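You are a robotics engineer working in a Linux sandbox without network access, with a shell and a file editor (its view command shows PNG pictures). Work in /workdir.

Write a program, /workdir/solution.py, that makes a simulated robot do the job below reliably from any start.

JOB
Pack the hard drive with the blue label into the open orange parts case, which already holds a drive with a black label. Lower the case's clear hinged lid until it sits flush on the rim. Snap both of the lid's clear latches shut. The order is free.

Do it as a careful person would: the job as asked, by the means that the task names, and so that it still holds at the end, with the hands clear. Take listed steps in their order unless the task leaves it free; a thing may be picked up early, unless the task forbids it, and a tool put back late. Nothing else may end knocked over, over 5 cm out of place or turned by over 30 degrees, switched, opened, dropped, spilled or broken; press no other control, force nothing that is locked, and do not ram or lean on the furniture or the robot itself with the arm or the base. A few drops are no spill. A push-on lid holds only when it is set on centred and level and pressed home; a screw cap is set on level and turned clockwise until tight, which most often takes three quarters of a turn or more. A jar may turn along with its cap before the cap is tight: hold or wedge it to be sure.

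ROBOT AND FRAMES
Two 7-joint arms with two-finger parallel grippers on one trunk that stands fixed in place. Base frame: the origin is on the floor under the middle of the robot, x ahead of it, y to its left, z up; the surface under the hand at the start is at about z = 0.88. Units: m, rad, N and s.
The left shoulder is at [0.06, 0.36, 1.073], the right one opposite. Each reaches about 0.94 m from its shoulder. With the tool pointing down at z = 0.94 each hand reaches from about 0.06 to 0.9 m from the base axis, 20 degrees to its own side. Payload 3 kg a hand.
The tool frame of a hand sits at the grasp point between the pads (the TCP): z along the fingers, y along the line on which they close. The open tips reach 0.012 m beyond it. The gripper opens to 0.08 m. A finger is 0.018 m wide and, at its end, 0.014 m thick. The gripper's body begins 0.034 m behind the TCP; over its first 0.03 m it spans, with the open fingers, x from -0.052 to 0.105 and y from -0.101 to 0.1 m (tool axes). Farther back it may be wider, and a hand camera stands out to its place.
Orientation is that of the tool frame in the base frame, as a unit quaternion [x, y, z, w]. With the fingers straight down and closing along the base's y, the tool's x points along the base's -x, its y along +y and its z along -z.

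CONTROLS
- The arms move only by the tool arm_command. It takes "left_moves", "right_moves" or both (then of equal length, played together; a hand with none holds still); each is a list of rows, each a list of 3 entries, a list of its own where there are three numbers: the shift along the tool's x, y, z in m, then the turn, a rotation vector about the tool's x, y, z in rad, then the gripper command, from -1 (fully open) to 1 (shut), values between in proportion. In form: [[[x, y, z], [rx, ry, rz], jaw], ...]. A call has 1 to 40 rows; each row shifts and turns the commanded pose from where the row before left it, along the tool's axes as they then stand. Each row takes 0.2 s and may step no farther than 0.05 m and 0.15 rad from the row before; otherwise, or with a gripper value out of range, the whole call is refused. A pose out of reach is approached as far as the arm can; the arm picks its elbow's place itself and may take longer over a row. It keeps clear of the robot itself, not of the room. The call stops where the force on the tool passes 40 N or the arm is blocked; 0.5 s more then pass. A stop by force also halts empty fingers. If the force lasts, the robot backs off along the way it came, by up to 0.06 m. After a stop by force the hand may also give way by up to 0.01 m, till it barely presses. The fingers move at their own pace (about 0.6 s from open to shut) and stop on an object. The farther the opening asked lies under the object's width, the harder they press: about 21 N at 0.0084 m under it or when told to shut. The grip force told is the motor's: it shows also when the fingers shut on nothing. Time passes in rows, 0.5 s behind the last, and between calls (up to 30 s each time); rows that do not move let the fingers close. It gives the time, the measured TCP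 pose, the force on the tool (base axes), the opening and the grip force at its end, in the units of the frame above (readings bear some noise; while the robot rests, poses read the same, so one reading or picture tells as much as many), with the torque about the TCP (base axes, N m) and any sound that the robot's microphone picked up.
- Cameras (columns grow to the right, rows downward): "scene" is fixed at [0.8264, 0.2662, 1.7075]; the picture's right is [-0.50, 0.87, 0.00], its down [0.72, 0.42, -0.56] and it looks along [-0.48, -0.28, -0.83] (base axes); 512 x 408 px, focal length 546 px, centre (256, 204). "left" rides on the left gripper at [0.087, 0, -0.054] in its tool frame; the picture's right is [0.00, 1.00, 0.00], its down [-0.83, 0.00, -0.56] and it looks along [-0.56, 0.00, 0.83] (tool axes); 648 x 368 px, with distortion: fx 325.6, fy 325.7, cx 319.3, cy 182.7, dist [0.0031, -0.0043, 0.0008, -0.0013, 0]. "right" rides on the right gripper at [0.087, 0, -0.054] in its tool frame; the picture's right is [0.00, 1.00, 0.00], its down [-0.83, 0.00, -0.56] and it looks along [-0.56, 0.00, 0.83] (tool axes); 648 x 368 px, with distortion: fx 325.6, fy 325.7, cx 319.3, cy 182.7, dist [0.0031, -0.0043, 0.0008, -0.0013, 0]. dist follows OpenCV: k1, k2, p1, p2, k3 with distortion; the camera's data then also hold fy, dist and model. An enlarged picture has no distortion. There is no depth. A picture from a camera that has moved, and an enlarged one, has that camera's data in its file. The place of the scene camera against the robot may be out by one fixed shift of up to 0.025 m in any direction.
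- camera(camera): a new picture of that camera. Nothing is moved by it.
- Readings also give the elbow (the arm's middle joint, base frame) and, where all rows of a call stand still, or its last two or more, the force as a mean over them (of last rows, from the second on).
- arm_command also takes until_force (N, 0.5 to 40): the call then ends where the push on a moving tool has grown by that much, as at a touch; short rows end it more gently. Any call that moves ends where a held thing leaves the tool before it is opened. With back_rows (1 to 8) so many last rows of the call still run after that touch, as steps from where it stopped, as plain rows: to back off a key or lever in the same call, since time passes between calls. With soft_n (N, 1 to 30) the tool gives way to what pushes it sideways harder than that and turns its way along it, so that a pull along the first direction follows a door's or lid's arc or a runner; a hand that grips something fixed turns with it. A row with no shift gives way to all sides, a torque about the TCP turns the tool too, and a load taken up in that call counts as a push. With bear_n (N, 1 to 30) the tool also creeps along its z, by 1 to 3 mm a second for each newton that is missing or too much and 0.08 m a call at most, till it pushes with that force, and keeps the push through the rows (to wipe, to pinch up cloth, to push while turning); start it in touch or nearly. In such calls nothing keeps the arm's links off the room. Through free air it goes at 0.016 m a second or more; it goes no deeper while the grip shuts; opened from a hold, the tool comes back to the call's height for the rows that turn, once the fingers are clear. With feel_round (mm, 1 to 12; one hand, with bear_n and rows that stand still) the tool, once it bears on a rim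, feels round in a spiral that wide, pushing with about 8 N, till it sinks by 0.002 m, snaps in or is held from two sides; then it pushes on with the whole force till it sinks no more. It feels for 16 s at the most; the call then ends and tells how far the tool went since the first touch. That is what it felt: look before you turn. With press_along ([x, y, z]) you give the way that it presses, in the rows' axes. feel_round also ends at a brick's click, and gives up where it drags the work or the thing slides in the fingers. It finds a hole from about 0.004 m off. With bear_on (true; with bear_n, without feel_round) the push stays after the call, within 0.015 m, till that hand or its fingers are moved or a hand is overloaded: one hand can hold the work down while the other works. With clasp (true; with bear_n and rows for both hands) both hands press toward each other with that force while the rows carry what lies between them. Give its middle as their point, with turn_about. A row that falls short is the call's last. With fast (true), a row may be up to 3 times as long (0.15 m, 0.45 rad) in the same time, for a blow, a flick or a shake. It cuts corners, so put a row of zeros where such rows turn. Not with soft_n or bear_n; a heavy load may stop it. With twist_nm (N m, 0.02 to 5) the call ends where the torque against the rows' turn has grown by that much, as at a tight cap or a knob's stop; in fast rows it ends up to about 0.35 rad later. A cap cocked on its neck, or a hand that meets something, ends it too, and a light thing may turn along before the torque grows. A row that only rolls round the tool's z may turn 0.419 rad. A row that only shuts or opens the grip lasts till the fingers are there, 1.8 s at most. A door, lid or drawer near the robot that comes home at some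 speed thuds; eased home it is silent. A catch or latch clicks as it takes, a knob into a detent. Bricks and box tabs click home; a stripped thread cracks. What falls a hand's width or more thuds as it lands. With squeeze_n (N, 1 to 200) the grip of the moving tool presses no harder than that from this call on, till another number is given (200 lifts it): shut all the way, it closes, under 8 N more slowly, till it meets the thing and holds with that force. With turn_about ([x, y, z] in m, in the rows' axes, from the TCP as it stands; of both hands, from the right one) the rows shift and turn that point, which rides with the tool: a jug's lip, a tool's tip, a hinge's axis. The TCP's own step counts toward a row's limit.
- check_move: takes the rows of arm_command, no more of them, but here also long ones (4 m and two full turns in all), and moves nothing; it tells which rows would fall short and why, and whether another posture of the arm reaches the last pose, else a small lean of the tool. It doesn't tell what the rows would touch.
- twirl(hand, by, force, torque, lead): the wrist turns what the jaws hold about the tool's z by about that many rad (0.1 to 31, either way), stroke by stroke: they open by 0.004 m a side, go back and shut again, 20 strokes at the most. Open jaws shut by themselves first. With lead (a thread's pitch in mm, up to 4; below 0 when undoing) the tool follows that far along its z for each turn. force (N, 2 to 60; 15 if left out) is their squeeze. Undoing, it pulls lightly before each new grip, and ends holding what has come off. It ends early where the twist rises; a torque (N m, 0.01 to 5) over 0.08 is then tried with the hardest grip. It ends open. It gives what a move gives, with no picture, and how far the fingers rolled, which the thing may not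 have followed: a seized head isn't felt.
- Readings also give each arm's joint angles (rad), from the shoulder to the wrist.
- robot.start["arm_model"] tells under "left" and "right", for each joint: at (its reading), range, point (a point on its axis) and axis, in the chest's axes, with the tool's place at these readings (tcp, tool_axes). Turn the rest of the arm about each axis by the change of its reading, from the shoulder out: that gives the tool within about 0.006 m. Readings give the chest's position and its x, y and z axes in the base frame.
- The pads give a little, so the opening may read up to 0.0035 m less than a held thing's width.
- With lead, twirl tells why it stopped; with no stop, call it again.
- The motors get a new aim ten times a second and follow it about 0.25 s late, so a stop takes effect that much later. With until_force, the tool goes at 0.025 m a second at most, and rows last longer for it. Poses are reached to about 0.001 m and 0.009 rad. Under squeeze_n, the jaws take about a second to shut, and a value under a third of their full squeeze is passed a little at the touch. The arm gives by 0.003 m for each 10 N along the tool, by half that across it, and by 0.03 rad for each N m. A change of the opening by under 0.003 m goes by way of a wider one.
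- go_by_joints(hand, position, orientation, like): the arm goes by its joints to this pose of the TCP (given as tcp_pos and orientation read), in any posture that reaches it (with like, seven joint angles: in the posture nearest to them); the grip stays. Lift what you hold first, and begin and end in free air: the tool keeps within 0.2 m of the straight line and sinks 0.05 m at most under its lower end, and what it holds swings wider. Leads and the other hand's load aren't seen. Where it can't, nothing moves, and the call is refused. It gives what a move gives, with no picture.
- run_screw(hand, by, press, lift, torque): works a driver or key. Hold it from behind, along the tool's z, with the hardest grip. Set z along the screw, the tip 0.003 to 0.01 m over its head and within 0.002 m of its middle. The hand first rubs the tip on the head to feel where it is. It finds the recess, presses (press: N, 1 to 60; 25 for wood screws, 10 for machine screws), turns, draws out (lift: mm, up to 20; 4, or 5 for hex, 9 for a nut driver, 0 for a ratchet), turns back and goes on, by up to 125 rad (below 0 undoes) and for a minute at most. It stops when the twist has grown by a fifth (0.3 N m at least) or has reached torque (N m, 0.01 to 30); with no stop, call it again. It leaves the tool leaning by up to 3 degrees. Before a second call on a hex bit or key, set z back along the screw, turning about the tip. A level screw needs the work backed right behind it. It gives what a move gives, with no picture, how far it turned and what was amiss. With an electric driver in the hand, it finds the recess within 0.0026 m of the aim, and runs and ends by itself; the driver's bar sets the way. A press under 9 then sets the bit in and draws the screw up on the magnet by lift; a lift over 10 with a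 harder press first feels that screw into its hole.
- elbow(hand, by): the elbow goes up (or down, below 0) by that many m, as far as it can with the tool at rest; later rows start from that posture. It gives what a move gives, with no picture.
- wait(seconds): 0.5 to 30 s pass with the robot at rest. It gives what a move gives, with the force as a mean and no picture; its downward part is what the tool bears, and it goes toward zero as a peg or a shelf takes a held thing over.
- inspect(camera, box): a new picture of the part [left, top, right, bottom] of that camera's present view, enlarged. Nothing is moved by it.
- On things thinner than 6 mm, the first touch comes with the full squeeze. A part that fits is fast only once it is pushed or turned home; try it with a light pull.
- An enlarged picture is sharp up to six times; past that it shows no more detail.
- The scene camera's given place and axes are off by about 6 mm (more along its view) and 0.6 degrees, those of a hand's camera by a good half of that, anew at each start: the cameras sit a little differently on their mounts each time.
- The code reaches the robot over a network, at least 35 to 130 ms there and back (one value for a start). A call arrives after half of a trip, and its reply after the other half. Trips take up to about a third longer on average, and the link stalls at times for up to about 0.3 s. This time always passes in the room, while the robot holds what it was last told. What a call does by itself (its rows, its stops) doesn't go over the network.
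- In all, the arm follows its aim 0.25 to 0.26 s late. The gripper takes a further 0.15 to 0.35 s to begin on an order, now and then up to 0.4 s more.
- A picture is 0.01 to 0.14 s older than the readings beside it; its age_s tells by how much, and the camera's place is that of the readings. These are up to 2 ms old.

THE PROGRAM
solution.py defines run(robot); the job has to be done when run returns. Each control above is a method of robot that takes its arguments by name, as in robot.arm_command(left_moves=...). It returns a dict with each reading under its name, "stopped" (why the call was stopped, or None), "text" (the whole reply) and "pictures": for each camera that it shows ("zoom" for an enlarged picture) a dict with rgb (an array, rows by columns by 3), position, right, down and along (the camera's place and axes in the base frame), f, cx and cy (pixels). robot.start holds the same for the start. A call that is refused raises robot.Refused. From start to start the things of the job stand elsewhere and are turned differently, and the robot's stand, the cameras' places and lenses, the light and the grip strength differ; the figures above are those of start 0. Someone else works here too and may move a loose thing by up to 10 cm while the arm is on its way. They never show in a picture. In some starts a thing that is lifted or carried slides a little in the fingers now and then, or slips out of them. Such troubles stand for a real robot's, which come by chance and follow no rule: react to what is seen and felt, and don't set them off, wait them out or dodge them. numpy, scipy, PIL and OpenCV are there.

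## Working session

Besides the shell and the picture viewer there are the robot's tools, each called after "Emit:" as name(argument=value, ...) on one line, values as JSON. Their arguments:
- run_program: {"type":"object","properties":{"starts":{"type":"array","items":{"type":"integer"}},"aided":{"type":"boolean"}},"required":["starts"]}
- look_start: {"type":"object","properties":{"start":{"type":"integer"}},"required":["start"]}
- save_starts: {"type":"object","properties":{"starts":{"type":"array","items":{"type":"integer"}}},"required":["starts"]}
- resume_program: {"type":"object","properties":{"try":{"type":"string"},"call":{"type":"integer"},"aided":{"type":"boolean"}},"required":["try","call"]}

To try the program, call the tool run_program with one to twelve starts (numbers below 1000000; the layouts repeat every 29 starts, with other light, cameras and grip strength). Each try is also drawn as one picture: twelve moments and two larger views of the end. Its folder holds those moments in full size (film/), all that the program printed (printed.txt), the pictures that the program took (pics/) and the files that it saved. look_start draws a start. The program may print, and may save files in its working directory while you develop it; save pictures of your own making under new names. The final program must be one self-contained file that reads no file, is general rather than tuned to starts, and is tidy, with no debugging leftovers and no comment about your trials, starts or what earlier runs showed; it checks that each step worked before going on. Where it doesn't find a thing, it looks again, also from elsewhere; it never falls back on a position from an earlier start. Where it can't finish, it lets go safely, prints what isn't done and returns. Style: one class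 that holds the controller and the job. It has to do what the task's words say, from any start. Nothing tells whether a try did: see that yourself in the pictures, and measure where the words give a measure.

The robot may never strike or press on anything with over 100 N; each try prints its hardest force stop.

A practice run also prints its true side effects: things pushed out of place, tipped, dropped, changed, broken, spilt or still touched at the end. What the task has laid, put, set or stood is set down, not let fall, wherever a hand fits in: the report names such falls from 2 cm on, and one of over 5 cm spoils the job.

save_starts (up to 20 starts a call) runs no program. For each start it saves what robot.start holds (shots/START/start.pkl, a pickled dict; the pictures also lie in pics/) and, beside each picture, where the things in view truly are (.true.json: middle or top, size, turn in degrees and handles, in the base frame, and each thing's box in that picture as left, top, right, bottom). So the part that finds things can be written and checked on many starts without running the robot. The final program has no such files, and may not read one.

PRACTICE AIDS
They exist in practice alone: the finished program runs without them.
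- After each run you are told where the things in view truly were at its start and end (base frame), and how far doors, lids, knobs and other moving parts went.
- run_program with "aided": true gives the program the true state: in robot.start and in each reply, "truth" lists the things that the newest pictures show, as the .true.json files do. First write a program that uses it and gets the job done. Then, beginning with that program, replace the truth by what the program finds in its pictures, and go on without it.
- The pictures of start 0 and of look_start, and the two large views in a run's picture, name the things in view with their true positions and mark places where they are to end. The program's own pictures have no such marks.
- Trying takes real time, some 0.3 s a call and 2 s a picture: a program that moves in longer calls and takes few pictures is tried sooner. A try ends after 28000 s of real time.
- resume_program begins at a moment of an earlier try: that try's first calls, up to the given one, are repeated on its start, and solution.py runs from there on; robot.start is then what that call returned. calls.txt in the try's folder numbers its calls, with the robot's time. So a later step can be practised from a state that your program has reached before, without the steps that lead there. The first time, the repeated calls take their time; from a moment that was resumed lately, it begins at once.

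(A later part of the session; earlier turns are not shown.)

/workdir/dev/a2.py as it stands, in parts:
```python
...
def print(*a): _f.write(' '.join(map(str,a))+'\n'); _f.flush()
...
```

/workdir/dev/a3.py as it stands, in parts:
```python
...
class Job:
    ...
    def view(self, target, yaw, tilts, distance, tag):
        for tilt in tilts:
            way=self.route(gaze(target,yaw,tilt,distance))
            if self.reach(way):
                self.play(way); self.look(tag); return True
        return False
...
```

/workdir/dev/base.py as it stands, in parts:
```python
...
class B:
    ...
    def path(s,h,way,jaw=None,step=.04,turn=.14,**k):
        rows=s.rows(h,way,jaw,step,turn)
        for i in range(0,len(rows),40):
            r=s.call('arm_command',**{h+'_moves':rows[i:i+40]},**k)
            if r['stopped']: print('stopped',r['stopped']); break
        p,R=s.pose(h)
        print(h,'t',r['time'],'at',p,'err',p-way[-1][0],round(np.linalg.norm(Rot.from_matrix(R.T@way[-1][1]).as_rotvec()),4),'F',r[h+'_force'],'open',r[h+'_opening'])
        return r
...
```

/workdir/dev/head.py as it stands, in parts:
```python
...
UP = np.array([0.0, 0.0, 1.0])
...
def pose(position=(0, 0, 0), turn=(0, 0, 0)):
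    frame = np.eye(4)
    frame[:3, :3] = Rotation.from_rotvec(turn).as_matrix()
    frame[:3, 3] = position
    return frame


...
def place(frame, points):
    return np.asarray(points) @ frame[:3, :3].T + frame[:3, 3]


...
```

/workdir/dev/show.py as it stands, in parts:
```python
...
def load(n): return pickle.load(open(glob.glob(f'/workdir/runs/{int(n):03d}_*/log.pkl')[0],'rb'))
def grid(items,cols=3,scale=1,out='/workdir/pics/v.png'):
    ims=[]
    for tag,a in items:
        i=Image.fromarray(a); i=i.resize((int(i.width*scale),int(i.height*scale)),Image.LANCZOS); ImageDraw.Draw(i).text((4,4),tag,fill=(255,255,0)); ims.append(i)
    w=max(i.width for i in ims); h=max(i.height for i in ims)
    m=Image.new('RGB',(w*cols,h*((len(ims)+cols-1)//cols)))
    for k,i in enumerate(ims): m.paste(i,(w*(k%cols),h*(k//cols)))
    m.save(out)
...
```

```bash
cd /workdir; for s in 22 6 15; do echo == $s; grep -vE "settle|T lid|T latch|^end|^\{" runs/019_start$s/log.txt | cut -c1-135; done; echo; grep -E "in hand (down|over2)|T placed|T down|settle" runs/019_start7/log.txt | cut -c1-130; grep -B3 -A3 thud runs/019_start11/log.txt | cut -c1-130
```

```text
== 22
left opts [-9.6346  0.      3.0543  0.      0.06    1.    ] [-10.7001   3.1416   6.1959   0.0532   0.06     1.    ]
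  T gripped hard drive ([0.499, -0.07, 0.885], -80.0, 0) -> ([0.498, -0.07, 0.885], -80.0, 0)
in hand gripped 33.7 [ 1.7  0.6 10.4] tilt 0 z 0.0 open 0.0695 42.5
in hand carry 35.9 [ 1.8 -0.2 11.1] tilt 0 z 0.029 open 0.0695 42.7
in hand carry 37.7 [ 2.6 -0.2 10.9] tilt 0 z 0.029 open 0.0695 43.0
in hand carry 39.5 [ 2.5 -0.2 10.1] tilt 1 z 0.03 open 0.0695 43.2
  X 42.2 ['stopped in row 6 (left hand): the held thing left the tool; the commanded pose is now the measured one']
in hand carry 42.2 [11.   1.4 39. ] tilt 0 z 0.0 open 0.0001 33.6
LOST
right opts [-12.9016   0.       0.384    0.097    0.06     1.    ] [-10.4772   3.1416  -2.7576   0.0271   0.06     1.    ]
in hand gripped 77.1 [ 2.4 -0.5  9.5] tilt 0 z 0.0 open 0.0692 43.4
in hand carry 79.0 [ 2.8 -0.2  9.7] tilt 0 z 0.059 open 0.0692 43.2
in hand carry 80.6 [ 2.4 -0.1  9.4] tilt 0 z 0.061 open 0.0692 43.6
in hand over 80.6 [ 2.4 -0.1  9.4] tilt 1 z 0.061 open 0.0692 43.6
in hand over 81.4 [ 3.  -0.2 10.1] tilt 0 z 0.064 open 0.0692 42.8
in hand over2 83.0 [3.2 0.2 9.9] tilt 0 z 0.059 open 0.0692 42.6
down -0.0004964477692762648 [-1.0, 0.0, 0.7]
in hand down 85.8 [ 2.7  0.1 10.2] tilt 0 z 0.013 open 0.0692 43.3
lid right 0 -0.061
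lid end True [-0.0001  0.0002 -0.0044]
lid top 0.05499999999999994
  heard click
  heard click
== 6
right opts [-12.3537   0.      -4.3633   0.0861   0.21     1.    ] [-12.6678   3.1416  -1.2217   0.0742   0.21     1.    ]
in hand gripped 35.7 [2.2 0.6 9.6] tilt 0 z 0.0 open 0.0695 39.1
in hand carry 38.0 [ 22.8   2.7 100. ] tilt 9 z 0.012 open 0.0702 0.0
  X 39.2 ['stopped in row 3 (right hand): the held thing left the tool; the commanded pose is now the measured one']
in hand carry 39.2 [ 30.4 -13.  132.9] tilt 0 z 0.0 open 0.0 30.2
LOST
right opts [-12.3729   0.      -4.1713   0.0621   0.21     1.    ] [-12.687    3.1416  -1.0297   0.0442   0.21     1.    ]
in hand gripped 52.2 [1.5 0.5 9.5] tilt 0 z 0.0 open 0.0693 38.7
in hand carry 54.6 [1.6 0.6 9.9] tilt 0 z 0.09 open 0.0693 39.0
in hand carry 56.5 [ 2.6 -0.2 12.7] tilt 1 z 0.207 open 0.0693 38.6
in hand carry 59.8 [ 3.7 -0.2 16.6] tilt 2 z 0.203 open 0.0688 36.6
in hand over 59.8 [ 3.7 -0.2 16.6] tilt 2 z 0.203 open 0.0688 36.6
in hand over 61.6 [ 2.8 -0.4 16.7] tilt 2 z 0.063 open 0.0688 37.3
in hand over2 62.6 [ 3.6  0.  17.2] tilt 2 z 0.058 open 0.0688 37.5
down -0.0005972001201449695 [0.5, 0.3, 0.2]
in hand down 65.6 [ 2.7 -0.4 16.6] tilt 0 z 0.013 open 0.0688 37.7
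lid right 1 0.061
  heard thud
lid end True [ 0.0003  0.0002 -0.0045]
lid top 0.05499999999999994
  heard click
  heard click
== 15
left opts [-12.7498   0.       1.9024   0.213    0.06     1.    ] [-11.2067   3.1416  -1.2392   0.2874   0.06     1.    ]
  T gripped hard drive ([0.456, -0.17, 0.885], -113.0, 0) -> ([0.457, -0.171, 0.885], -113.0, 0)
in hand gripped 36.4 [2.4 0.3 9.6] tilt 0 z 0.0 open 0.0696 31.1
in hand carry 38.7 [1.9 0.  9.9] tilt 0 z 0.03 open 0.0696 31.4
in hand carry 40.6 [ 2.4  0.4 10.2] tilt 0 z 0.03 open 0.0696 31.1
in hand carry 42.5 [ 3.6  0.4 15. ] tilt 1 z 0.054 open 0.069 30.1
in hand carry 44.1 [ 3.6  0.4 14.7] tilt 1 z 0.054 open 0.069 29.7
in hand over 44.1 [ 2.6  0.4 14.9] tilt 1 z 0.054 open 0.069 29.7
in hand over 45.0 [ 3.3  0.3 15. ] tilt 1 z 0.062 open 0.069 29.5
in hand over2 45.9 [ 4.  -0.7 14.9] tilt 1 z 0.058 open 0.069 29.9
down -0.00010012979493734253 [-0.4, 0.4, -0.2]
in hand down 48.7 [ 4.1 -0.3 15.3] tilt 0 z 0.013 open 0.069 29.4
lid left 0 0.061
lid end True [ 0.0001  0.0005 -0.0042]
   8 left hand would fall shor (row 2: joint 6 at its end (1 is at the shoulder); short by 0.019 m an
   8 left hand would fall shor (row 2: joint 6 at its end (1 is at the shoulder); short by 0.019 m an
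  X 86.2 ['left hand out of reach, approached as far as the arm can: row 2 (row 2: joint 6 at its end (1 is at the shoulder); short by 
lid top 0.12540000000000007
  X 88.0 ['left hand out of reach, approached as far as the arm can: row 1 (row 1: joint 5, 6 at its end (1 is at the shoulder); short 
  heard click
  heard click
   8 left hand would fall shor (row 1: joint 5, 6 at its end (1 is at the shoulder); short by 0.007 m
   8 left hand would fall shor (row 1: joint 5, 6 at its end (1 is at the shoulder); short by 0.007 m
   17 left hand would fall shor (row 1: joint 5, 6 at its end (1 is at the shoulder); short by 0.007 m
   18 left hand would fall shor (row 1: joint 5, 6 at its end (1 is at the shoulder); short by 0.007 m

  settle mm [ 1.3  0.7 -0.1] [ 0.7  0.4 -0.3]
  settle mm [-1.3 -1.5  1.8] [ 0.  -0.2  0.2]
in hand over2 44.2 [ 0.4 -0.1  9.8] tilt 0 z 0.059 open 0.0697 36.2
in hand down 47.0 [ 1.6  0.5 15.4] tilt 0 z 0.013 open 0.0689 34.7
  settle mm [1.  3.  2.3] [0.1 0.2 1.4] [0.2 0.3 0.5]
  settle mm [0.2 0.8 1.2] [ 0.1 -0.4  0.1]
  settle mm [ 0.5 -0.   1. ] [ 0.5 -0.2  0. ]
  settle mm [-0.9 -0.4  2.5] [-0.3 -0.2  0.6]
  settle mm [-0.3  1.1  1.2] [-0.2  1.   0.3] [0.1 0.1 0.4]
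  T lid3 hard drive ([0.52, 0.108, 0.898], 92.0, 0) -> ([0.52, 0.11, 0.898], 92.0, 0)
  T lid3 orange parts case ([0.541, 0.108, 0.883], 2.0, None) -> ([0.541, 0.111, 0.883], 1.0, None)
  T lid3 parts case lid 43.4 -> 2.1
  heard thud
lid end True [-0.001  -0.0001 -0.0041]
  T lid_out hard drive ([0.52, 0.11, 0.898], 92.0, 0) -> ([0.52, 0.111, 0.898], 92.0, 0)
  T lid_out parts case lid 2.1 -> -0.0
```

```bash
cd /workdir; python3 - <<'E'
import pickle,numpy as np
np.set_printoptions(precision=3,suppress=True,linewidth=150)
s=pickle.load(open('shots/15/start.pkl','rb'))
print([k for k in s])
for h in('left','right'):
    m=s['arm_model'][h]
    for j in range(7): print(h,j+1,round(m['at'][j],2),np.array(m['range'][j]),np.array(m['point'][j]),np.array(m['axis'][j]))
    print(m['tcp'],s[h+'_tcp_pos'],s[h+'_elbow'])
E
sed -n '64,76p' runs/019_start15/calls.txt | cut -c1-200
```

```text
['stopped', 'text', 'time', 'left_tcp_pos', 'left_orientation', 'left_force', 'left_wrist_torque', 'left_opening', 'left_grip_force', 'left_joint angles', 'left_elbow', 'right_tcp_pos', 'right_orientation', 'right_force', 'right_wrist_torque', 'right_opening', 'right_grip_force', 'right_joint angles', 'right_elbow', 'chest position', 'chest axes', 'pictures', 'arm_model']
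left 1 -0.01 [-2.862  2.862] [0.06 0.36 0.  ] [ 0.  0. -1.]
left 2 -0.58 [-1.728  1.728] [0.06 0.36 0.  ] [-0.008  1.     0.   ]
left 3 0.07 [-2.862  2.862] [-0.113  0.359  0.264] [ 0.548  0.005 -0.837]
left 4 2.09 [0.105 3.037] [-0.044  0.354  0.309] [0.047 0.998 0.036]
left 5 0.04 [-2.862  2.862] [0.334 0.332 0.414] [-0.997  0.049 -0.059]
left 6 1.63 [-0.576  3.124] [0.334 0.332 0.414] [0.049 0.999 0.   ]
left 7 0.05 [-3.648  2.077] [0.422 0.328 0.307] [ 0. -0.  1.]
[0.4216, 0.328, 0.2074] [0.4216, 0.3279, 1.2803] [-0.0448, 0.3525, 1.381]
right 1 0.54 [-2.862  2.862] [ 0.06 -0.36  0.  ] [0. 0. 1.]
right 2 -0.04 [-1.728  1.728] [ 0.06 -0.36  0.  ] [-0.517  0.856  0.   ]
right 3 0.09 [-2.862  2.862] [ 0.048 -0.367  0.316] [-0.038 -0.023  0.999]
right 4 1.49 [0.105 3.037] [ 0.114 -0.318  0.319] [-0.595  0.804 -0.004]
right 5 0.0 [-2.862  2.862] [ 0.412 -0.097  0.448] [0.798 0.591 0.122]
right 6 1.69 [-0.576  3.124] [ 0.412 -0.097  0.448] [-0.595  0.804  0.   ]
right 7 0.64 [-3.648  2.077] [ 0.483 -0.045  0.341] [ 0.  0. -1.]
[0.4831, -0.0447, 0.2412] [0.4831, -0.0449, 1.3141] [0.1143, -0.3199, 1.3916]
64 71.7 s arm_command
65 73.7 s arm_command
66 73.7 s camera
67 78.7 s arm_command
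68 80.7 s arm_command
69 81.8 s arm_command
70 81.9 s camera
71 83.1 s arm_command
72 83.2 s check_move
73 83.2 s check_move
74 85.0 s arm_command
75 86.2 s arm_command
76 87.2 s arm_command
```

View /workdir/runs/019_start15/film.png

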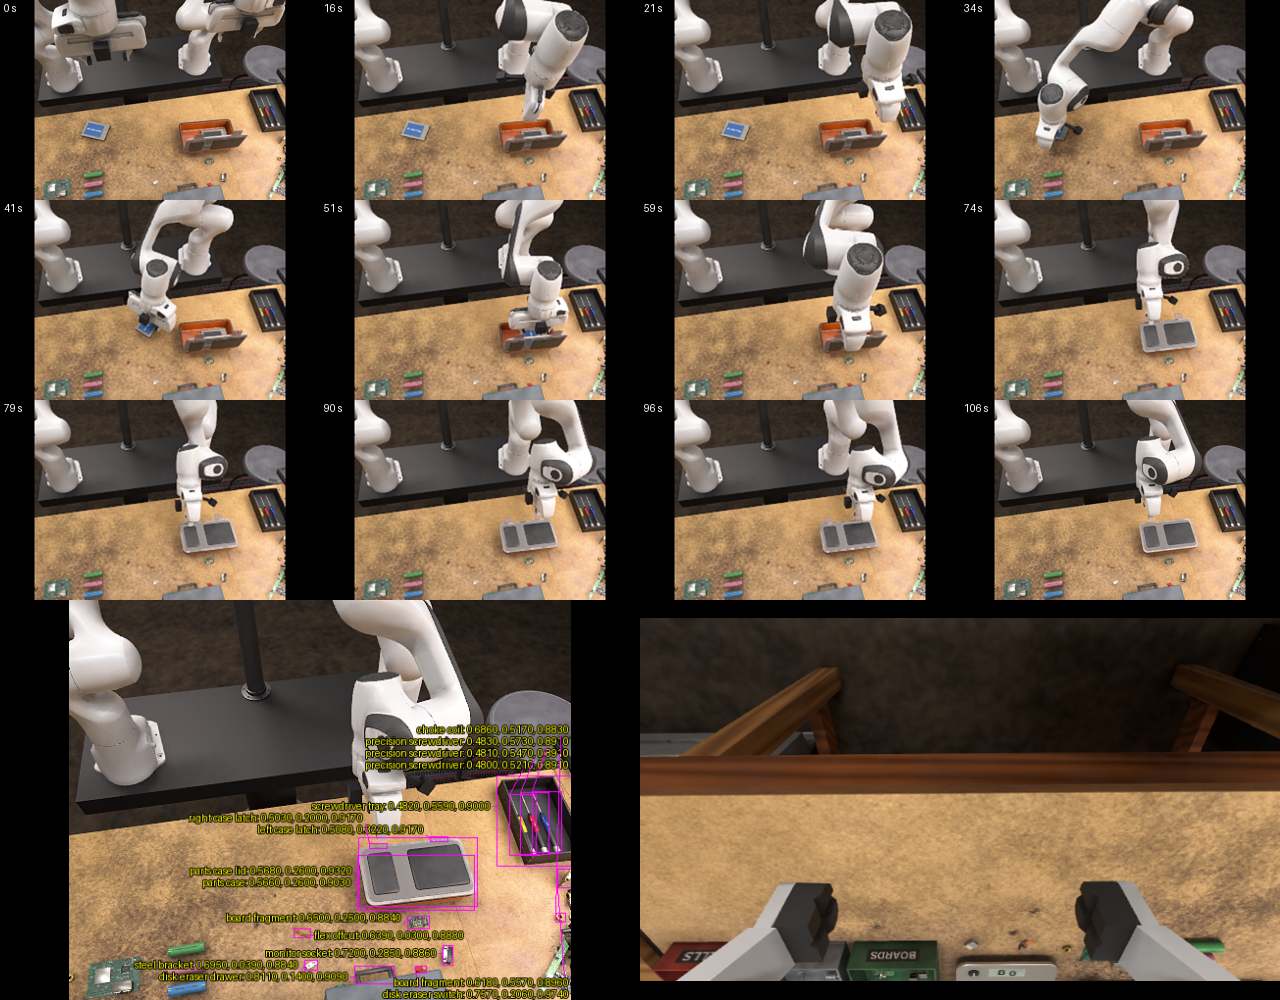

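```bash
cd /workdir; cat > dev/data.py <<'E'
import pickle,glob,numpy as np
def runs(pats=('018','019')):
    out=[]
    for p in pats:
        for f in sorted(glob.glob(f'/workdir/runs/{p}_*/log.pkl'),key=lambda f:int(f.split('start')[1].split('/')[0])):
            out.append((f.split('/')[3],f))
    return out
def each(pats=('018','019')):
    for n,f in runs(pats): yield n,pickle.load(open(f,'rb'))
E
python3 - <<'E'
import sys; sys.path.insert(0,'/workdir/dev')
from data import *; from show import grid
it=[]
tags=['cal0','cal1','cal2','cal3']
for k,(n,L) in enumerate(each()):
    e=[e for e in L if e['tag'] in tags]; e=e[k%len(e)]; it.append((n+e['tag'],e['pic']['rgb']))
grid(it[:12],3,.8)
E
```

```text
(no output)
```

View /workdir/pics/v.png

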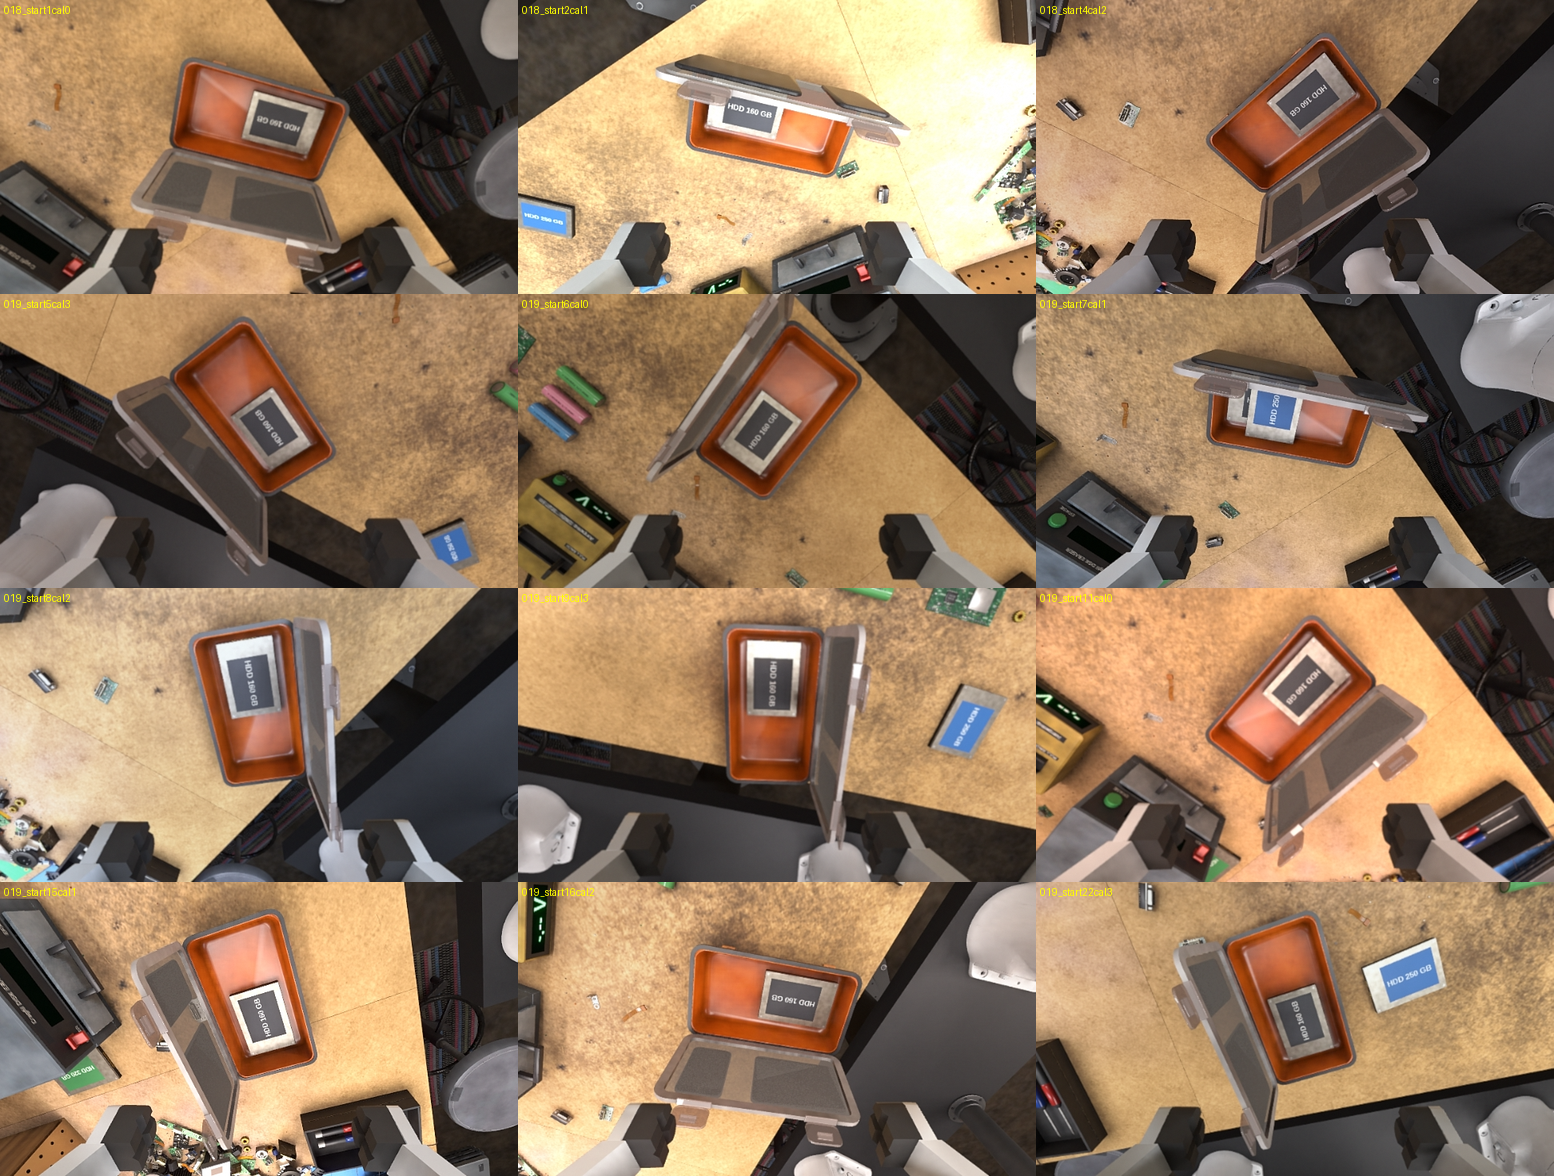

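```bash
cd /workdir; cat > dev/vis.py <<'E'
import numpy as np, cv2
from head import *

def view_of(picture):
    frame = np.eye(4)
    frame[:3] = np.column_stack([picture[k] for k in ('right', 'down', 'along', 'position')])
    rgb = cv2.GaussianBlur(np.asarray(picture['rgb'], np.float32), (0, 0), 0.7)
    red, green, blue = cv2.split(rgb)
    return dict(frame=frame, rgb=rgb, dist=np.array(picture.get('dist', np.zeros(5)), float),
                lens=np.array([[picture['f'], 0, picture['cx']], [0, picture.get('fy', picture['f']), picture['cy']], [0, 0, 1]], float),
                orange=(red - green) / (red + 10), blue=(blue - red) / (blue + 10), rb=(red - blue) / 255, br=(blue-red)/255)

def project(view, points, mount=np.zeros(6)):
    local = place(np.linalg.inv(view['frame'] @ pose(mount[:3], mount[3:])), points)
    depth = np.maximum(local[..., 2], 1e-3)
    x, y = np.clip(local[..., 0] / depth, -2, 2), np.clip(local[..., 1] / depth, -2, 2)
    k1, k2, p1, p2, k3 = view['dist']; r = x * x + y * y
    radial = 1 + r * (k1 + r * (k2 + r * k3))
    bent = np.stack([x * radial + 2 * p1 * x * y + p2 * (r + 2 * x * x), y * radial + 2 * p2 * x * y + p1 * (r + 2 * y * y)], -1)
    return bent * np.diag(view['lens'])[:2] + view['lens'][:2, 2]

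def sample(image, pixels):
    p = np.asarray(pixels, np.float32); q = p if p.ndim == 3 else p[None]
    out = cv2.remap(image, q, None, cv2.INTER_LINEAR, borderMode=cv2.BORDER_CONSTANT, borderValue=(np.nan,) * 3)
    return out if p.ndim == 3 else out[0]

def outline(hx, hy, z, corner, pitch=0.004):
    """Points on the straight parts of a rectangle, their outward normals."""
    pts, nrm = [], []
    for axis, (a, b) in enumerate(((hx, hy), (hy, hx))):
        for s in (1, -1):
            for t in np.linspace(corner - b, b - corner, int(2 * (b - corner) / pitch) + 1):
                p = np.array([0, 0, z], float); n = np.zeros(3); p[axis] = s * a; p[1 - axis] = t; n[axis] = s
                pts.append(p); nrm.append(n)
    return np.array(pts), np.array(nrm)

def behind_lid(eye, points):
    """Which points, given like the eye in the case's frame, the open lid hides."""
    hidden = np.zeros(len(points), bool)
    for y in (0.053, 0.072):
        t = (y - points[:, 1]) / (eye[1] - points[:, 1] + 1e-9)
        cross = points + t[:, None] * (eye - points)
        hidden |= (t > 0) & (t < 1) & (cross[:, 2] < 0.196) & (abs(cross[:, 0]) < 0.11)
    return hidden | ((eye[1] > 0.045) & (points[:, 1] > 0.05))

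def find_edges(view, image, pixels, normals, span):
    steps = np.arange(-span - 1, span + 1.01, 0.5)
    profile = sample(image, pixels[:, None] + steps[None, :, None] * normals[:, None])
    fall = np.nan_to_num(profile[:, :-4] - profile[:, 4:])
    best = fall.argmax(1); rows = np.arange(len(best)); mid = np.clip(best, 1, fall.shape[1] - 2)
    a, b, c = fall[rows, mid - 1], fall[rows, mid], fall[rows, mid + 1]
    offset = steps[2:-2][mid] + 0.25 * (a - c) / np.minimum(a - 2 * b + c, -1e-6)
    return offset, np.where(best == mid, b, 0)
E
cat > dev/t1.py <<'E'
import sys; sys.path.insert(0,'/workdir/dev')
from vis import *; from data import *
from scipy.optimize import least_squares
np.set_printoptions(precision=2,suppress=True,linewidth=170)
def tcase(e):
    c,y,_=e['T']['orange parts case']; return pose((c[0],c[1],.88),(0,0,np.radians(y)))
def rim(eye,d):
    p,n=outline(d[0],d[1],d[2],.018)
    far=((eye-p)*n).sum(1)<0
    p[far,2]=d[3]
    return p,n
D0=np.array([.0995,.055,.045,.043])
if __name__=='__main__':
  sets=[]
  for name,L in each():
    for hand in('left','right'):
        E=[e for e in L if e['cam']==hand and (e['tag'][:3]=='cal' or e['tag']=='survey')]
        if sum(e['tag'][:3]=='cal' for e in E)<3: continue
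        if E[0]['tag']=='survey' and E[0]['T']['orange parts case']!=E[-1]['T']['orange parts case']: E=E[1:]
        V=[view_of(e['pic']) for e in E]; C0=tcase(E[-1]); x=np.zeros(10)
        def proj(x,v,p): return project(v,place(C0@pose((x[6],x[7],0),(0,0,x[8])),p),x[:6])
        for span in(9,4,2,2):
            obs=[]
            for v in V:
                eye=place(np.linalg.inv(C0),v['frame'][:3,3]); p,n=rim(eye,D0)
                px=proj(x,v,p); t=proj(x,v,p+.001*np.cross(UP,n))-px; nn=t[:,::-1]*[1,-1]; nn/=np.linalg.norm(nn,axis=1)[:,None]
                nn*=np.sign((nn*(proj(x,v,p+.001*n)-px)).sum(1))[:,None]
                off,st=find_edges(v,v['rb'],px,nn,span)
                ok=(st>.07)&~behind_lid(eye,p)&(px[:,1]<262)&(sample(v['orange'],px+(off-2.5)[:,None]*nn)>.38)
                obs.append((v,eye,ok,(px+off[:,None]*nn)[ok],nn[ok]))
            def res(x,d=D0,obs=obs,C0=C0):
                r=[((project(v,place(C0@pose((x[6],x[7],0),(0,0,x[8])),rim(eye,d)[0][ok]),x[:6])-q)*nn).sum(1)-x[9] for v,eye,ok,q,nn in obs]
                return np.concatenate(r+[x[:6]/([.003]*3+[.006]*3)*.5,[x[9]*.5]])
            s=least_squares(res,x,loss='soft_l1',f_scale=.3,x_scale=[.001]*9+[.1],max_nfev=6); x=s.x
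        print(name,hand,len(V),len(s.fun),'rms %.2f'%np.sqrt(np.mean(s.fun**2)),'mount',x[:3]*1e3,np.degrees(x[3:6]),'case',x[6:8]*1e3,'%.2f'%np.degrees(x[8]),'bias %.2f'%x[9])
        sets.append((res,x,C0))
  d=D0.copy()
  for it in range(3):
    H=np.zeros((4,4)); g=np.zeros(4); keep=[]
    for res,x,C0 in sets:
        r=res(x,d); w=1/np.sqrt(1+(r/.3)**2)**.5
        Jx=np.array([(res(x+np.eye(10)[i]*1e-5,d)-r)/1e-5 for i in range(10)]).T*w[:,None]; Jd=np.array([(res(x,d+np.eye(4)[i]*1e-5)-r)/1e-5 for i in range(4)]).T*w[:,None]; r=r*w
        P=np.linalg.pinv(Jx); Jp=Jd-Jx@(P@Jd); H+=Jp.T@Jp; g+=Jp.T@r; keep.append((P,Jd,r))
    dd=-np.linalg.solve(H,g); d+=dd
    for (res,x,C0),(P,Jd,r) in zip(sets,keep): x-=P@(r+Jd@dd)
    print(d*1e3,np.sqrt(np.diag(np.linalg.inv(H)))*.3e3,np.mean([np.sqrt(np.mean(res(x,d)**2)) for res,x,_ in sets]))
  X=np.array([x for _,x,_ in sets]); print(X.mean(0)*1e3,X.std(0)*1e3)
E
time python3 dev/t1.py
```

```text
018_start1 right 5 362 rms 0.22 mount [-2.08 -3.1   1.37] [-0.3  -0.    0.41] case [ 0.79 -0.56] -0.21 bias 0.39
018_start2 right 5 361 rms 0.20 mount [ 2.97  0.47 -1.22] [0.31 0.27 0.15] case [1.22 0.1 ] 0.12 bias 0.77
018_start4 right 5 369 rms 0.19 mount [ 0.95  0.29 -4.98] [-0.15 -0.11  0.7 ] case [-1.07  0.5 ] -0.05 bias 0.01
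019_start5 left 4 307 rms 0.17 mount [-1.95 -2.   -2.55] [-0.6  -0.26 -0.09] case [0.69 0.73] 0.22 bias -1.73
019_start5 right 5 360 rms 0.15 mount [-0.24  0.8   5.71] [-0.01 -0.19  0.02] case [ 0.54 -1.29] -0.09 bias 0.25
019_start6 right 5 384 rms 0.26 mount [-2.37  0.87 -0.01] [-0.06 -0.22  0.17] case [ 0.29 -0.74] -0.37 bias 0.07
019_start7 left 4 246 rms 0.28 mount [-0.01 -0.73 -5.66] [ 0.01 -0.   -0.01] case [0.92 0.36] -0.42 bias -0.82
019_start7 right 5 377 rms 0.22 mount [2.1  1.34 2.44] [ 0.16 -0.35  0.22] case [ 0.78 -1.03] -0.48 bias 0.05
019_start8 right 5 307 rms 0.13 mount [ 0.37 -1.56  0.66] [ 0.11 -0.1  -0.15] case [1.07 0.53] 0.73 bias -0.71
019_start9 right 5 378 rms 0.23 mount [ 2.34 -0.55 -2.6 ] [ 0.04  0.23 -0.34] case [-0.94 -0.81] 0.49 bias 0.69
019_start11 right 5 385 rms 0.21 mount [2.19 3.04 0.75] [0.16 0.1  0.88] case [ 0.97 -1.33] -1.03 bias 0.34
019_start15 left 4 298 rms 0.19 mount [ 2.93 -0.89 -5.67] [-0.13 -0.43 -0.51] case [-1.31  0.68] 0.75 bias -1.33
019_start16 right 5 365 rms 0.25 mount [-0.06  1.55  1.5 ] [ 0.31  0.14 -0.17] case [ 0.36 -0.02] 0.53 bias 1.05
019_start22 left 4 305 rms 0.26 mount [-4.12 -1.29 -4.95] [ 0.07 -0.08  1.58] case [-1.24  0.03] -1.07 bias -0.35
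019_start22 right 5 381 rms 0.38 mount [ 0.41 -3.99 12.87] [-0.02 -0.65 -0.1 ] case [-1.52  0.07] 0.62 bias 0.78
019_start25 left 4 134 rms 0.17 mount [-0.57 -1.35  0.03] [ 0.02 -0.02  0.05] case [0.37 0.84] 0.61 bias -0.38
019_start25 right 4 295 rms 0.15 mount [ 1.27 -3.87 -4.46] [ 0.01  0.18 -0.01] case [1.03 0.56] -0.12 bias -0.51Traceback (most recent call last):
  File "/workdir/dev/t1.py", line 46, in <module>
    print(d*1e3,np.sqrt(np.diag(np.linalg.inv(H)))*.3e3,np.mean([np.sqrt(np.mean(res(x,d)**2)) for res,x,_ in sets]))
                                                                                 ~~~^^^^^
  File "/workdir/dev/t1.py", line 32, in res
    r=[((project(v,place(C0@pose((x[6],x[7],0),(0,0,x[8])),rim(eye,d)[0][ok]),x[:6])-q)*nn).sum(1)-x[9] for v,eye,ok,q,nn in obs]
                                                           ~~~^^^^^^^
  File "/workdir/dev/t1.py", line 8, in rim
    p,n=outline(d[0],d[1],d[2],.018)
        ~~~~~~~^^^^^^^^^^^^^^^^^^^^^
  File "/workdir/dev/vis.py", line 32, in outline
    for t in np.linspace(corner - b, b - corner, int(2 * (b - corner) / pitch) + 1):
             ~~~~~~~~~~~^^^^^^^^^^^^^^^^^^^^^^^^^^^^^^^^^^^^^^^^^^^^^^^^^^^^^^^^^^^
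    raise ValueError(
        f"Number of samples, {num}, must be non-negative."
    )
ValueError: Number of samples, -3, must be non-negative.

real	0m8.030s
user	0m7.315s
sys	0m0.800s
```

```bash
cd /workdir; python3 - <<'E'
s=open('dev/t1.py').read()
s=s.replace("""    p,n=outline(d[0],d[1],d[2],.018)
""","""    p,n=outline(.0995,.055,d[2],.018); p=p+n*[d[0]-.0995,d[1]-.055,0]
""").replace("""        print(name,hand,len(V)""","""        if 0: print(name,hand,len(V)""").replace("  X=np.array","""  for res,x,_ in sets: print('%.2f'%np.sqrt(np.mean(res(x,d)**2)),x[:3]*1e3,np.degrees(x[3:6]),x[6:8]*1e3,'%.2f %.2f'%(np.degrees(x[8]),x[9]))
  X=np.array""")
open('dev/t1.py','w').write(s)
E
python3 dev/t1.py; python3 - <<'E'
import sys; sys.path.insert(0,'/workdir/dev')
from data import *; from show import grid
import cv2
L=pickle.load(open('/workdir/runs/019_start22/log.pkl','rb'))
o=[e for e in L if e['tag']=='over2'][0]['pic']['rgb']; c=[e for e in L if e['tag']=='cal1'][0]['pic']['rgb']; p=[e for e in L if e['tag']=='lid44'][0]['pic']['rgb']; q=[e for e in L if e['tag']=='lid_above'][0]['pic']['rgb']
grid([('over2',o),('cal',cv2.resize(c[30:214,160:484],None,fx=2,fy=2,interpolation=cv2.INTER_CUBIC)),('44',p),('above',q)],2,1.1)
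E
```

```text
[98.41  3.59 45.37 44.97] [ 0.14 18.19  0.17  0.12] 0.19946470251742673
[98.32 45.55 45.51 45.28] [0.13 9.63 0.12 0.11] 0.1829772661334037
[98.25 26.02 45.48 45.28] [0.13 7.75 0.16 0.11] 0.1791779386145883
0.20 [-3.08 -4.15  1.7 ] [-0.61  0.21  0.05] [  0.87 -28.56] 0.22 -0.15
0.17 [ 1.97 -0.35 -1.54] [0.05 0.45 0.02] [  1.32 -27.79] 0.29 0.06
0.14 [ 0.29 -0.93 -4.62] [-0.45  0.02  0.43] [ -0.91 -27.58] 0.25 -0.46
0.15 [-2.1  -1.49  5.19] [-0.46 -0.22 -0.07] [  0.78 -28.29] 0.22 -0.01
0.13 [-1.3   0.44  5.86] [-0.2  -0.   -0.11] [  0.52 -29.25] 0.09 -0.31
0.16 [-3.31  1.02  0.97] [-0.13 -0.04  0.1 ] [  0.13 -28.85] -0.25 -0.28
0.17 [ 0.41 -0.76 -4.64] [-0.07 -0.05 -0.17] [  0.72 -28.02] -0.43 -0.97
0.13 [0.27 0.35 2.25] [-0.12 -0.04  0.15] [  0.63 -29.03] -0.32 -0.61
0.15 [ 0.34 -1.5   4.84] [ 0.09 -0.1  -0.15] [  1.44 -27.96] 0.73 -0.05
0.18 [ 2.54 -0.06 -2.31] [ 0.02  0.2  -0.43] [ -0.75 -28.84] 0.57 0.20
0.20 [1.43 2.67 1.46] [-0.01  0.24  0.74] [  0.48 -29.37] -0.85 -0.06
0.18 [ 2.78 -1.1   0.84] [-0.13 -0.43 -0.47] [ -0.87 -28.12] 0.70 -0.05
0.20 [-0.08  2.41  1.17] [ 0.34  0.16 -0.34] [  0.84 -27.89] 0.72 0.40
0.31 [-3.47 -0.88  1.78] [ 0.17 -0.2   1.84] [ -1.83 -28.88] -1.35 1.04
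0.32 [-0.89 -3.63 13.21] [-0.06 -0.44  0.03] [ -1.17 -27.91] 0.55 0.30
0.12 [-0.98 -0.99  3.4 ] [ 0.13 -0.07  0.01] [  0.61 -27.49] 0.74 -0.68
0.13 [ 0.7  -3.8  -1.26] [-0.04  0.26  0.03] [  1.01 -27.87] -0.12 -0.20
[  -0.26   -0.75    1.66   -1.53   -0.04    1.69    0.23  -28.34    1.79 -107.33] [  1.88   1.86   4.14   4.06   4.08   9.06   0.93   0.58  10.1  447.17]
```

View /workdir/pics/v.png

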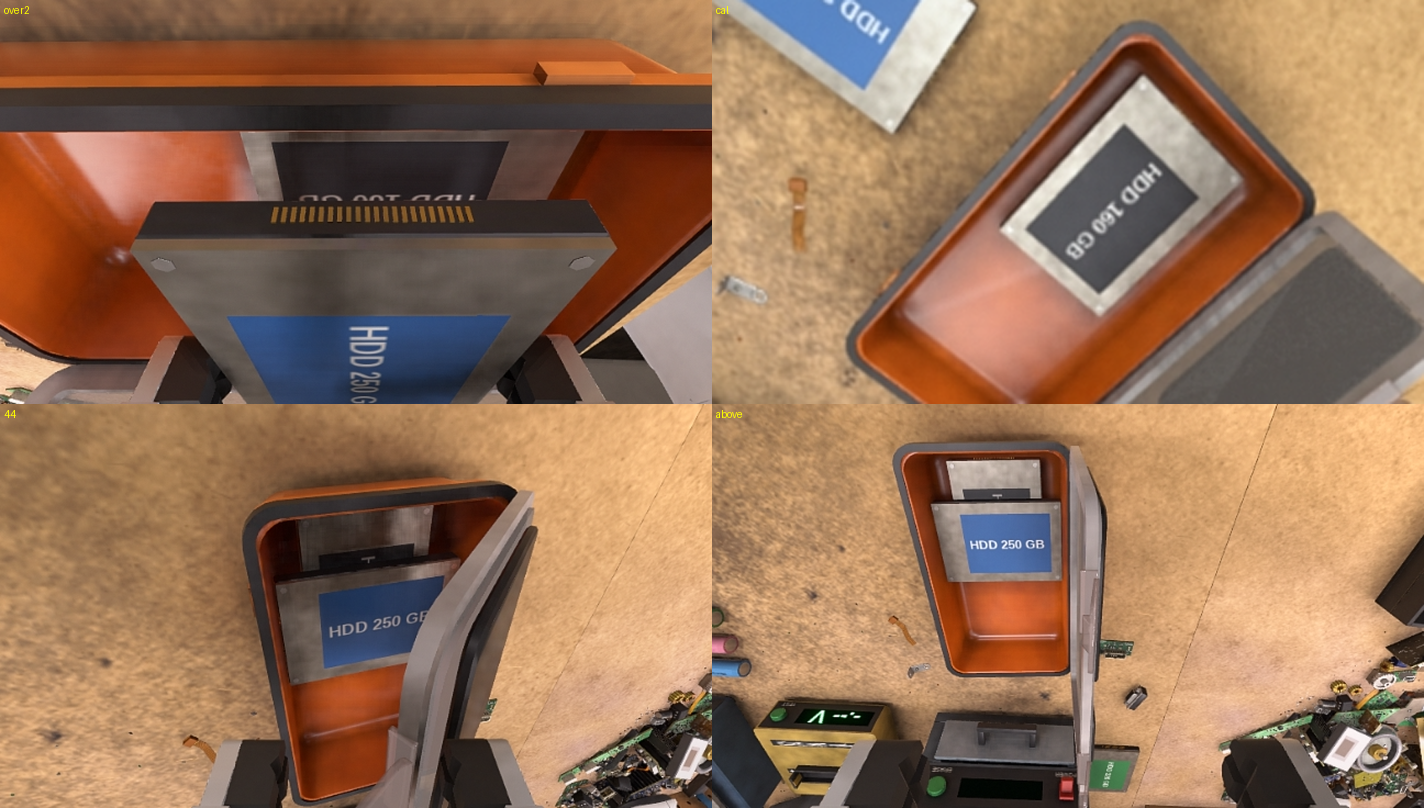

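```bash
cd /workdir; sed -i 's/for y in (0.053, 0.072)/for y in (0.057, 0.072)/' dev/vis.py; python3 - <<'E'
import sys; sys.path.insert(0,'/workdir/dev')
from vis import *; import pickle
np.set_printoptions(precision=3,suppress=True,linewidth=170)
A=[]
for s in range(29):
    st=pickle.load(open(f'shots/{s}/start.pkl','rb'))
    for h in('left','right'):
        p=st['pictures'][h]; v=view_of(p); T=pose(st[h+'_tcp_pos'],Rotation.from_quat(st[h+'_orientation']).as_rotvec()); M=np.linalg.inv(T)@v['frame']
        A.append([*M[:3,3],np.degrees(np.arctan2(-M[0,2],M[2,2])),np.degrees(M[1,2]),np.degrees(M[0,0]),p['f'],p['cx'],p['cy'],*p['dist'][:2],p['rgb'].shape[1]])
A=np.array(A); print(A.min(0)); print(A.max(0)); print(A[44:46])
E
python3 - <<'E'
s=open('/workdir/dev/t1.py').read()
s=s.replace("D0=np.array([.0995,.055,.045,.043])","D0=np.array([.0985,.055,.0453,.0453])").replace("x[:6]/([.003]*3+[.006]*3)*.5","x[:6]/([.003,.003,.007]+[.006]*3)*.3")
s=s.replace("x=np.zeros(10)","x=np.zeros(11)").replace("x[:6])-q)*nn).sum(1)-x[9]","x[:6])-q-x[10]*(q-v['lens'][:2,2]))*nn).sum(1)-x[9]").replace("[x[9]*.5]","[x[9]*.3,x[10]*FW]").replace("[.1],max_nfev","[.1,.001],max_nfev").replace("np.eye(10)[i]*1e-5,d)-r)/1e-5 for i in range(10)","np.eye(11)[i]*1e-5,d)-r)/1e-5 for i in range(11)")
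s=s.replace("'%.2f %.2f'%(np.degrees(x[8]),x[9])","'%.2f %.2f f%.3f'%(np.degrees(x[8]),x[9],x[10])").replace("def tcase","FW=float(sys.argv[1]) if len(sys.argv)>1 else 1e3\ndef tcase")
open('/workdir/dev/t1.py','w').write(s)
E
python3 dev/t1.py 1000 | tail -19; python3 dev/t1.py 10 | tail -19 | cut -c1-5,55-
```

```text
[  0.085  -0.001  -0.053  34.133  -0.069  -0.115 325.6   319.3   182.7     0.003  -0.004 648.   ]
[  0.088   0.001  -0.052  34.283   0.097   0.092 325.6   319.3   182.7     0.003  -0.004 648.   ]
[[  0.087   0.001  -0.053  34.138  -0.017  -0.046 325.6   319.3   182.7     0.003  -0.004 648.   ]
 [  0.087   0.001  -0.053  34.154  -0.023  -0.057 325.6   319.3   182.7     0.003  -0.004 648.   ]]
[98.16 54.09 44.92 45.48] [0.13 0.1  0.14 0.09] 0.18213296771118884
0.20 [-3.22 -4.38  2.12] [-0.63  0.24  0.04] [ 0.8  -0.47] 0.20 -0.06 f-0.000
0.17 [ 2.02 -1.01 -1.86] [-0.07  0.45 -0.02] [1.13 0.44] 0.27 -0.09 f-0.000
0.13 [-0.02 -1.53 -3.89] [-0.54  0.09  0.26] [-1.03  0.45] 0.37 -0.26 f-0.000
0.21 [-1.95 -1.93  4.12] [-0.55 -0.25 -0.05] [0.68 0.02] 0.08 -0.39 f0.000
0.14 [-1.67  0.11  6.59] [-0.24  0.07 -0.17] [ 0.46 -1.19] 0.13 -0.15 f0.000
0.16 [-2.56  1.65  1.91] [-0.   -0.2   0.38] [ 0.25 -0.82] -0.59 -0.05 f-0.000
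0.15 [-0.37  1.72 -1.7 ] [ 0.38  0.06 -0.12] [ 0.88 -0.26] -0.54 -0.17 f-0.000
0.16 [-0.98  0.01  4.13] [-0.14  0.18  0.05] [ 0.8  -1.19] -0.16 -0.07 f0.000
0.14 [ 0.26 -1.96  4.42] [-0.01 -0.14  0.45] [1.08 0.19] 0.13 -0.20 f0.000
0.18 [ 1.84 -0.52 -3.12] [-0.07  0.31 -0.27] [-1.03 -0.59] 0.36 -0.04 f-0.000
0.22 [2.75 1.87 0.72] [-0.18  0.03  0.61] [ 0.95 -1.11] -0.88 -0.34 f-0.000
0.19 [ 3.48 -0.88  0.83] [-0.1  -0.57 -0.14] [-1.25  0.05] 0.31 -0.16 f-0.000
0.24 [ 0.55  1.21 -1.14] [ 0.08  0.06 -0.24] [0.54 0.61] 0.51 -0.30 f-0.000
0.22 [-3.95 -3.88 -1.53] [-0.39  0.03 -0.18] [-1.16 -0.26] 0.53 -0.16 f0.000
0.29 [ 0.06 -4.33 12.39] [-0.2  -0.58 -0.12] [-1.32  0.44] 0.57 -0.03 f0.000
0.16 [-0.18 -2.59  5.14] [-0.1  -0.32  1.03] [0.45 0.38] -0.37 -0.26 f-0.000
0.14 [ 0.71 -4.66 -1.57] [-0.2   0.26  0.03] [1.07 0.33] -0.19 -0.34 f-0.000
[  -0.19   -1.24    1.62   -3.03   -0.28    1.58    0.19   -0.18    0.75 -179.46   -0.02] [  1.99   2.14   4.05   4.25   4.93   5.91   0.9    0.6    7.28 112.37   0.05]
[99.5603703284913
0.21 .52] 0.29 0.62 f-0.021
0.16 5] 0.25 0.61 f-0.016
0.10 .45] 0.58 1.14 f-0.001
0.23 1] 0.08 0.38 f-0.005
0.14 .19] 0.10 0.56 f-0.002
0.16 .81] -0.82 0.64 f-0.008
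16.51.3    14.57] 0.49 -8.02 f-0.337
0.14 ] -0.22 0.67 f-0.010
0.16 9] 0.27 0.57 f-0.005
0.16  -0.59] 0.44 0.44 f-0.036
0.16  -1.67] -0.32 0.34 f0.003
0.21   0.03] 0.10 0.56 f-0.028
0.23 0.65] 0.77 0.30 f-0.031
0.29 .19] 0.13 0.51 f0.004
0.11 .38] 0.30 -0.93 f0.005
0.16  -0.42 0.41 f-0.013
0.14 8] -0.12 0.27 f-0.015
[  0.67   1.95 -54.86 -30.42] [   2.78    5.1    16.52    8.61   11.85    7.55  147.38    3.54    6.74 2030.61   77.62]
```

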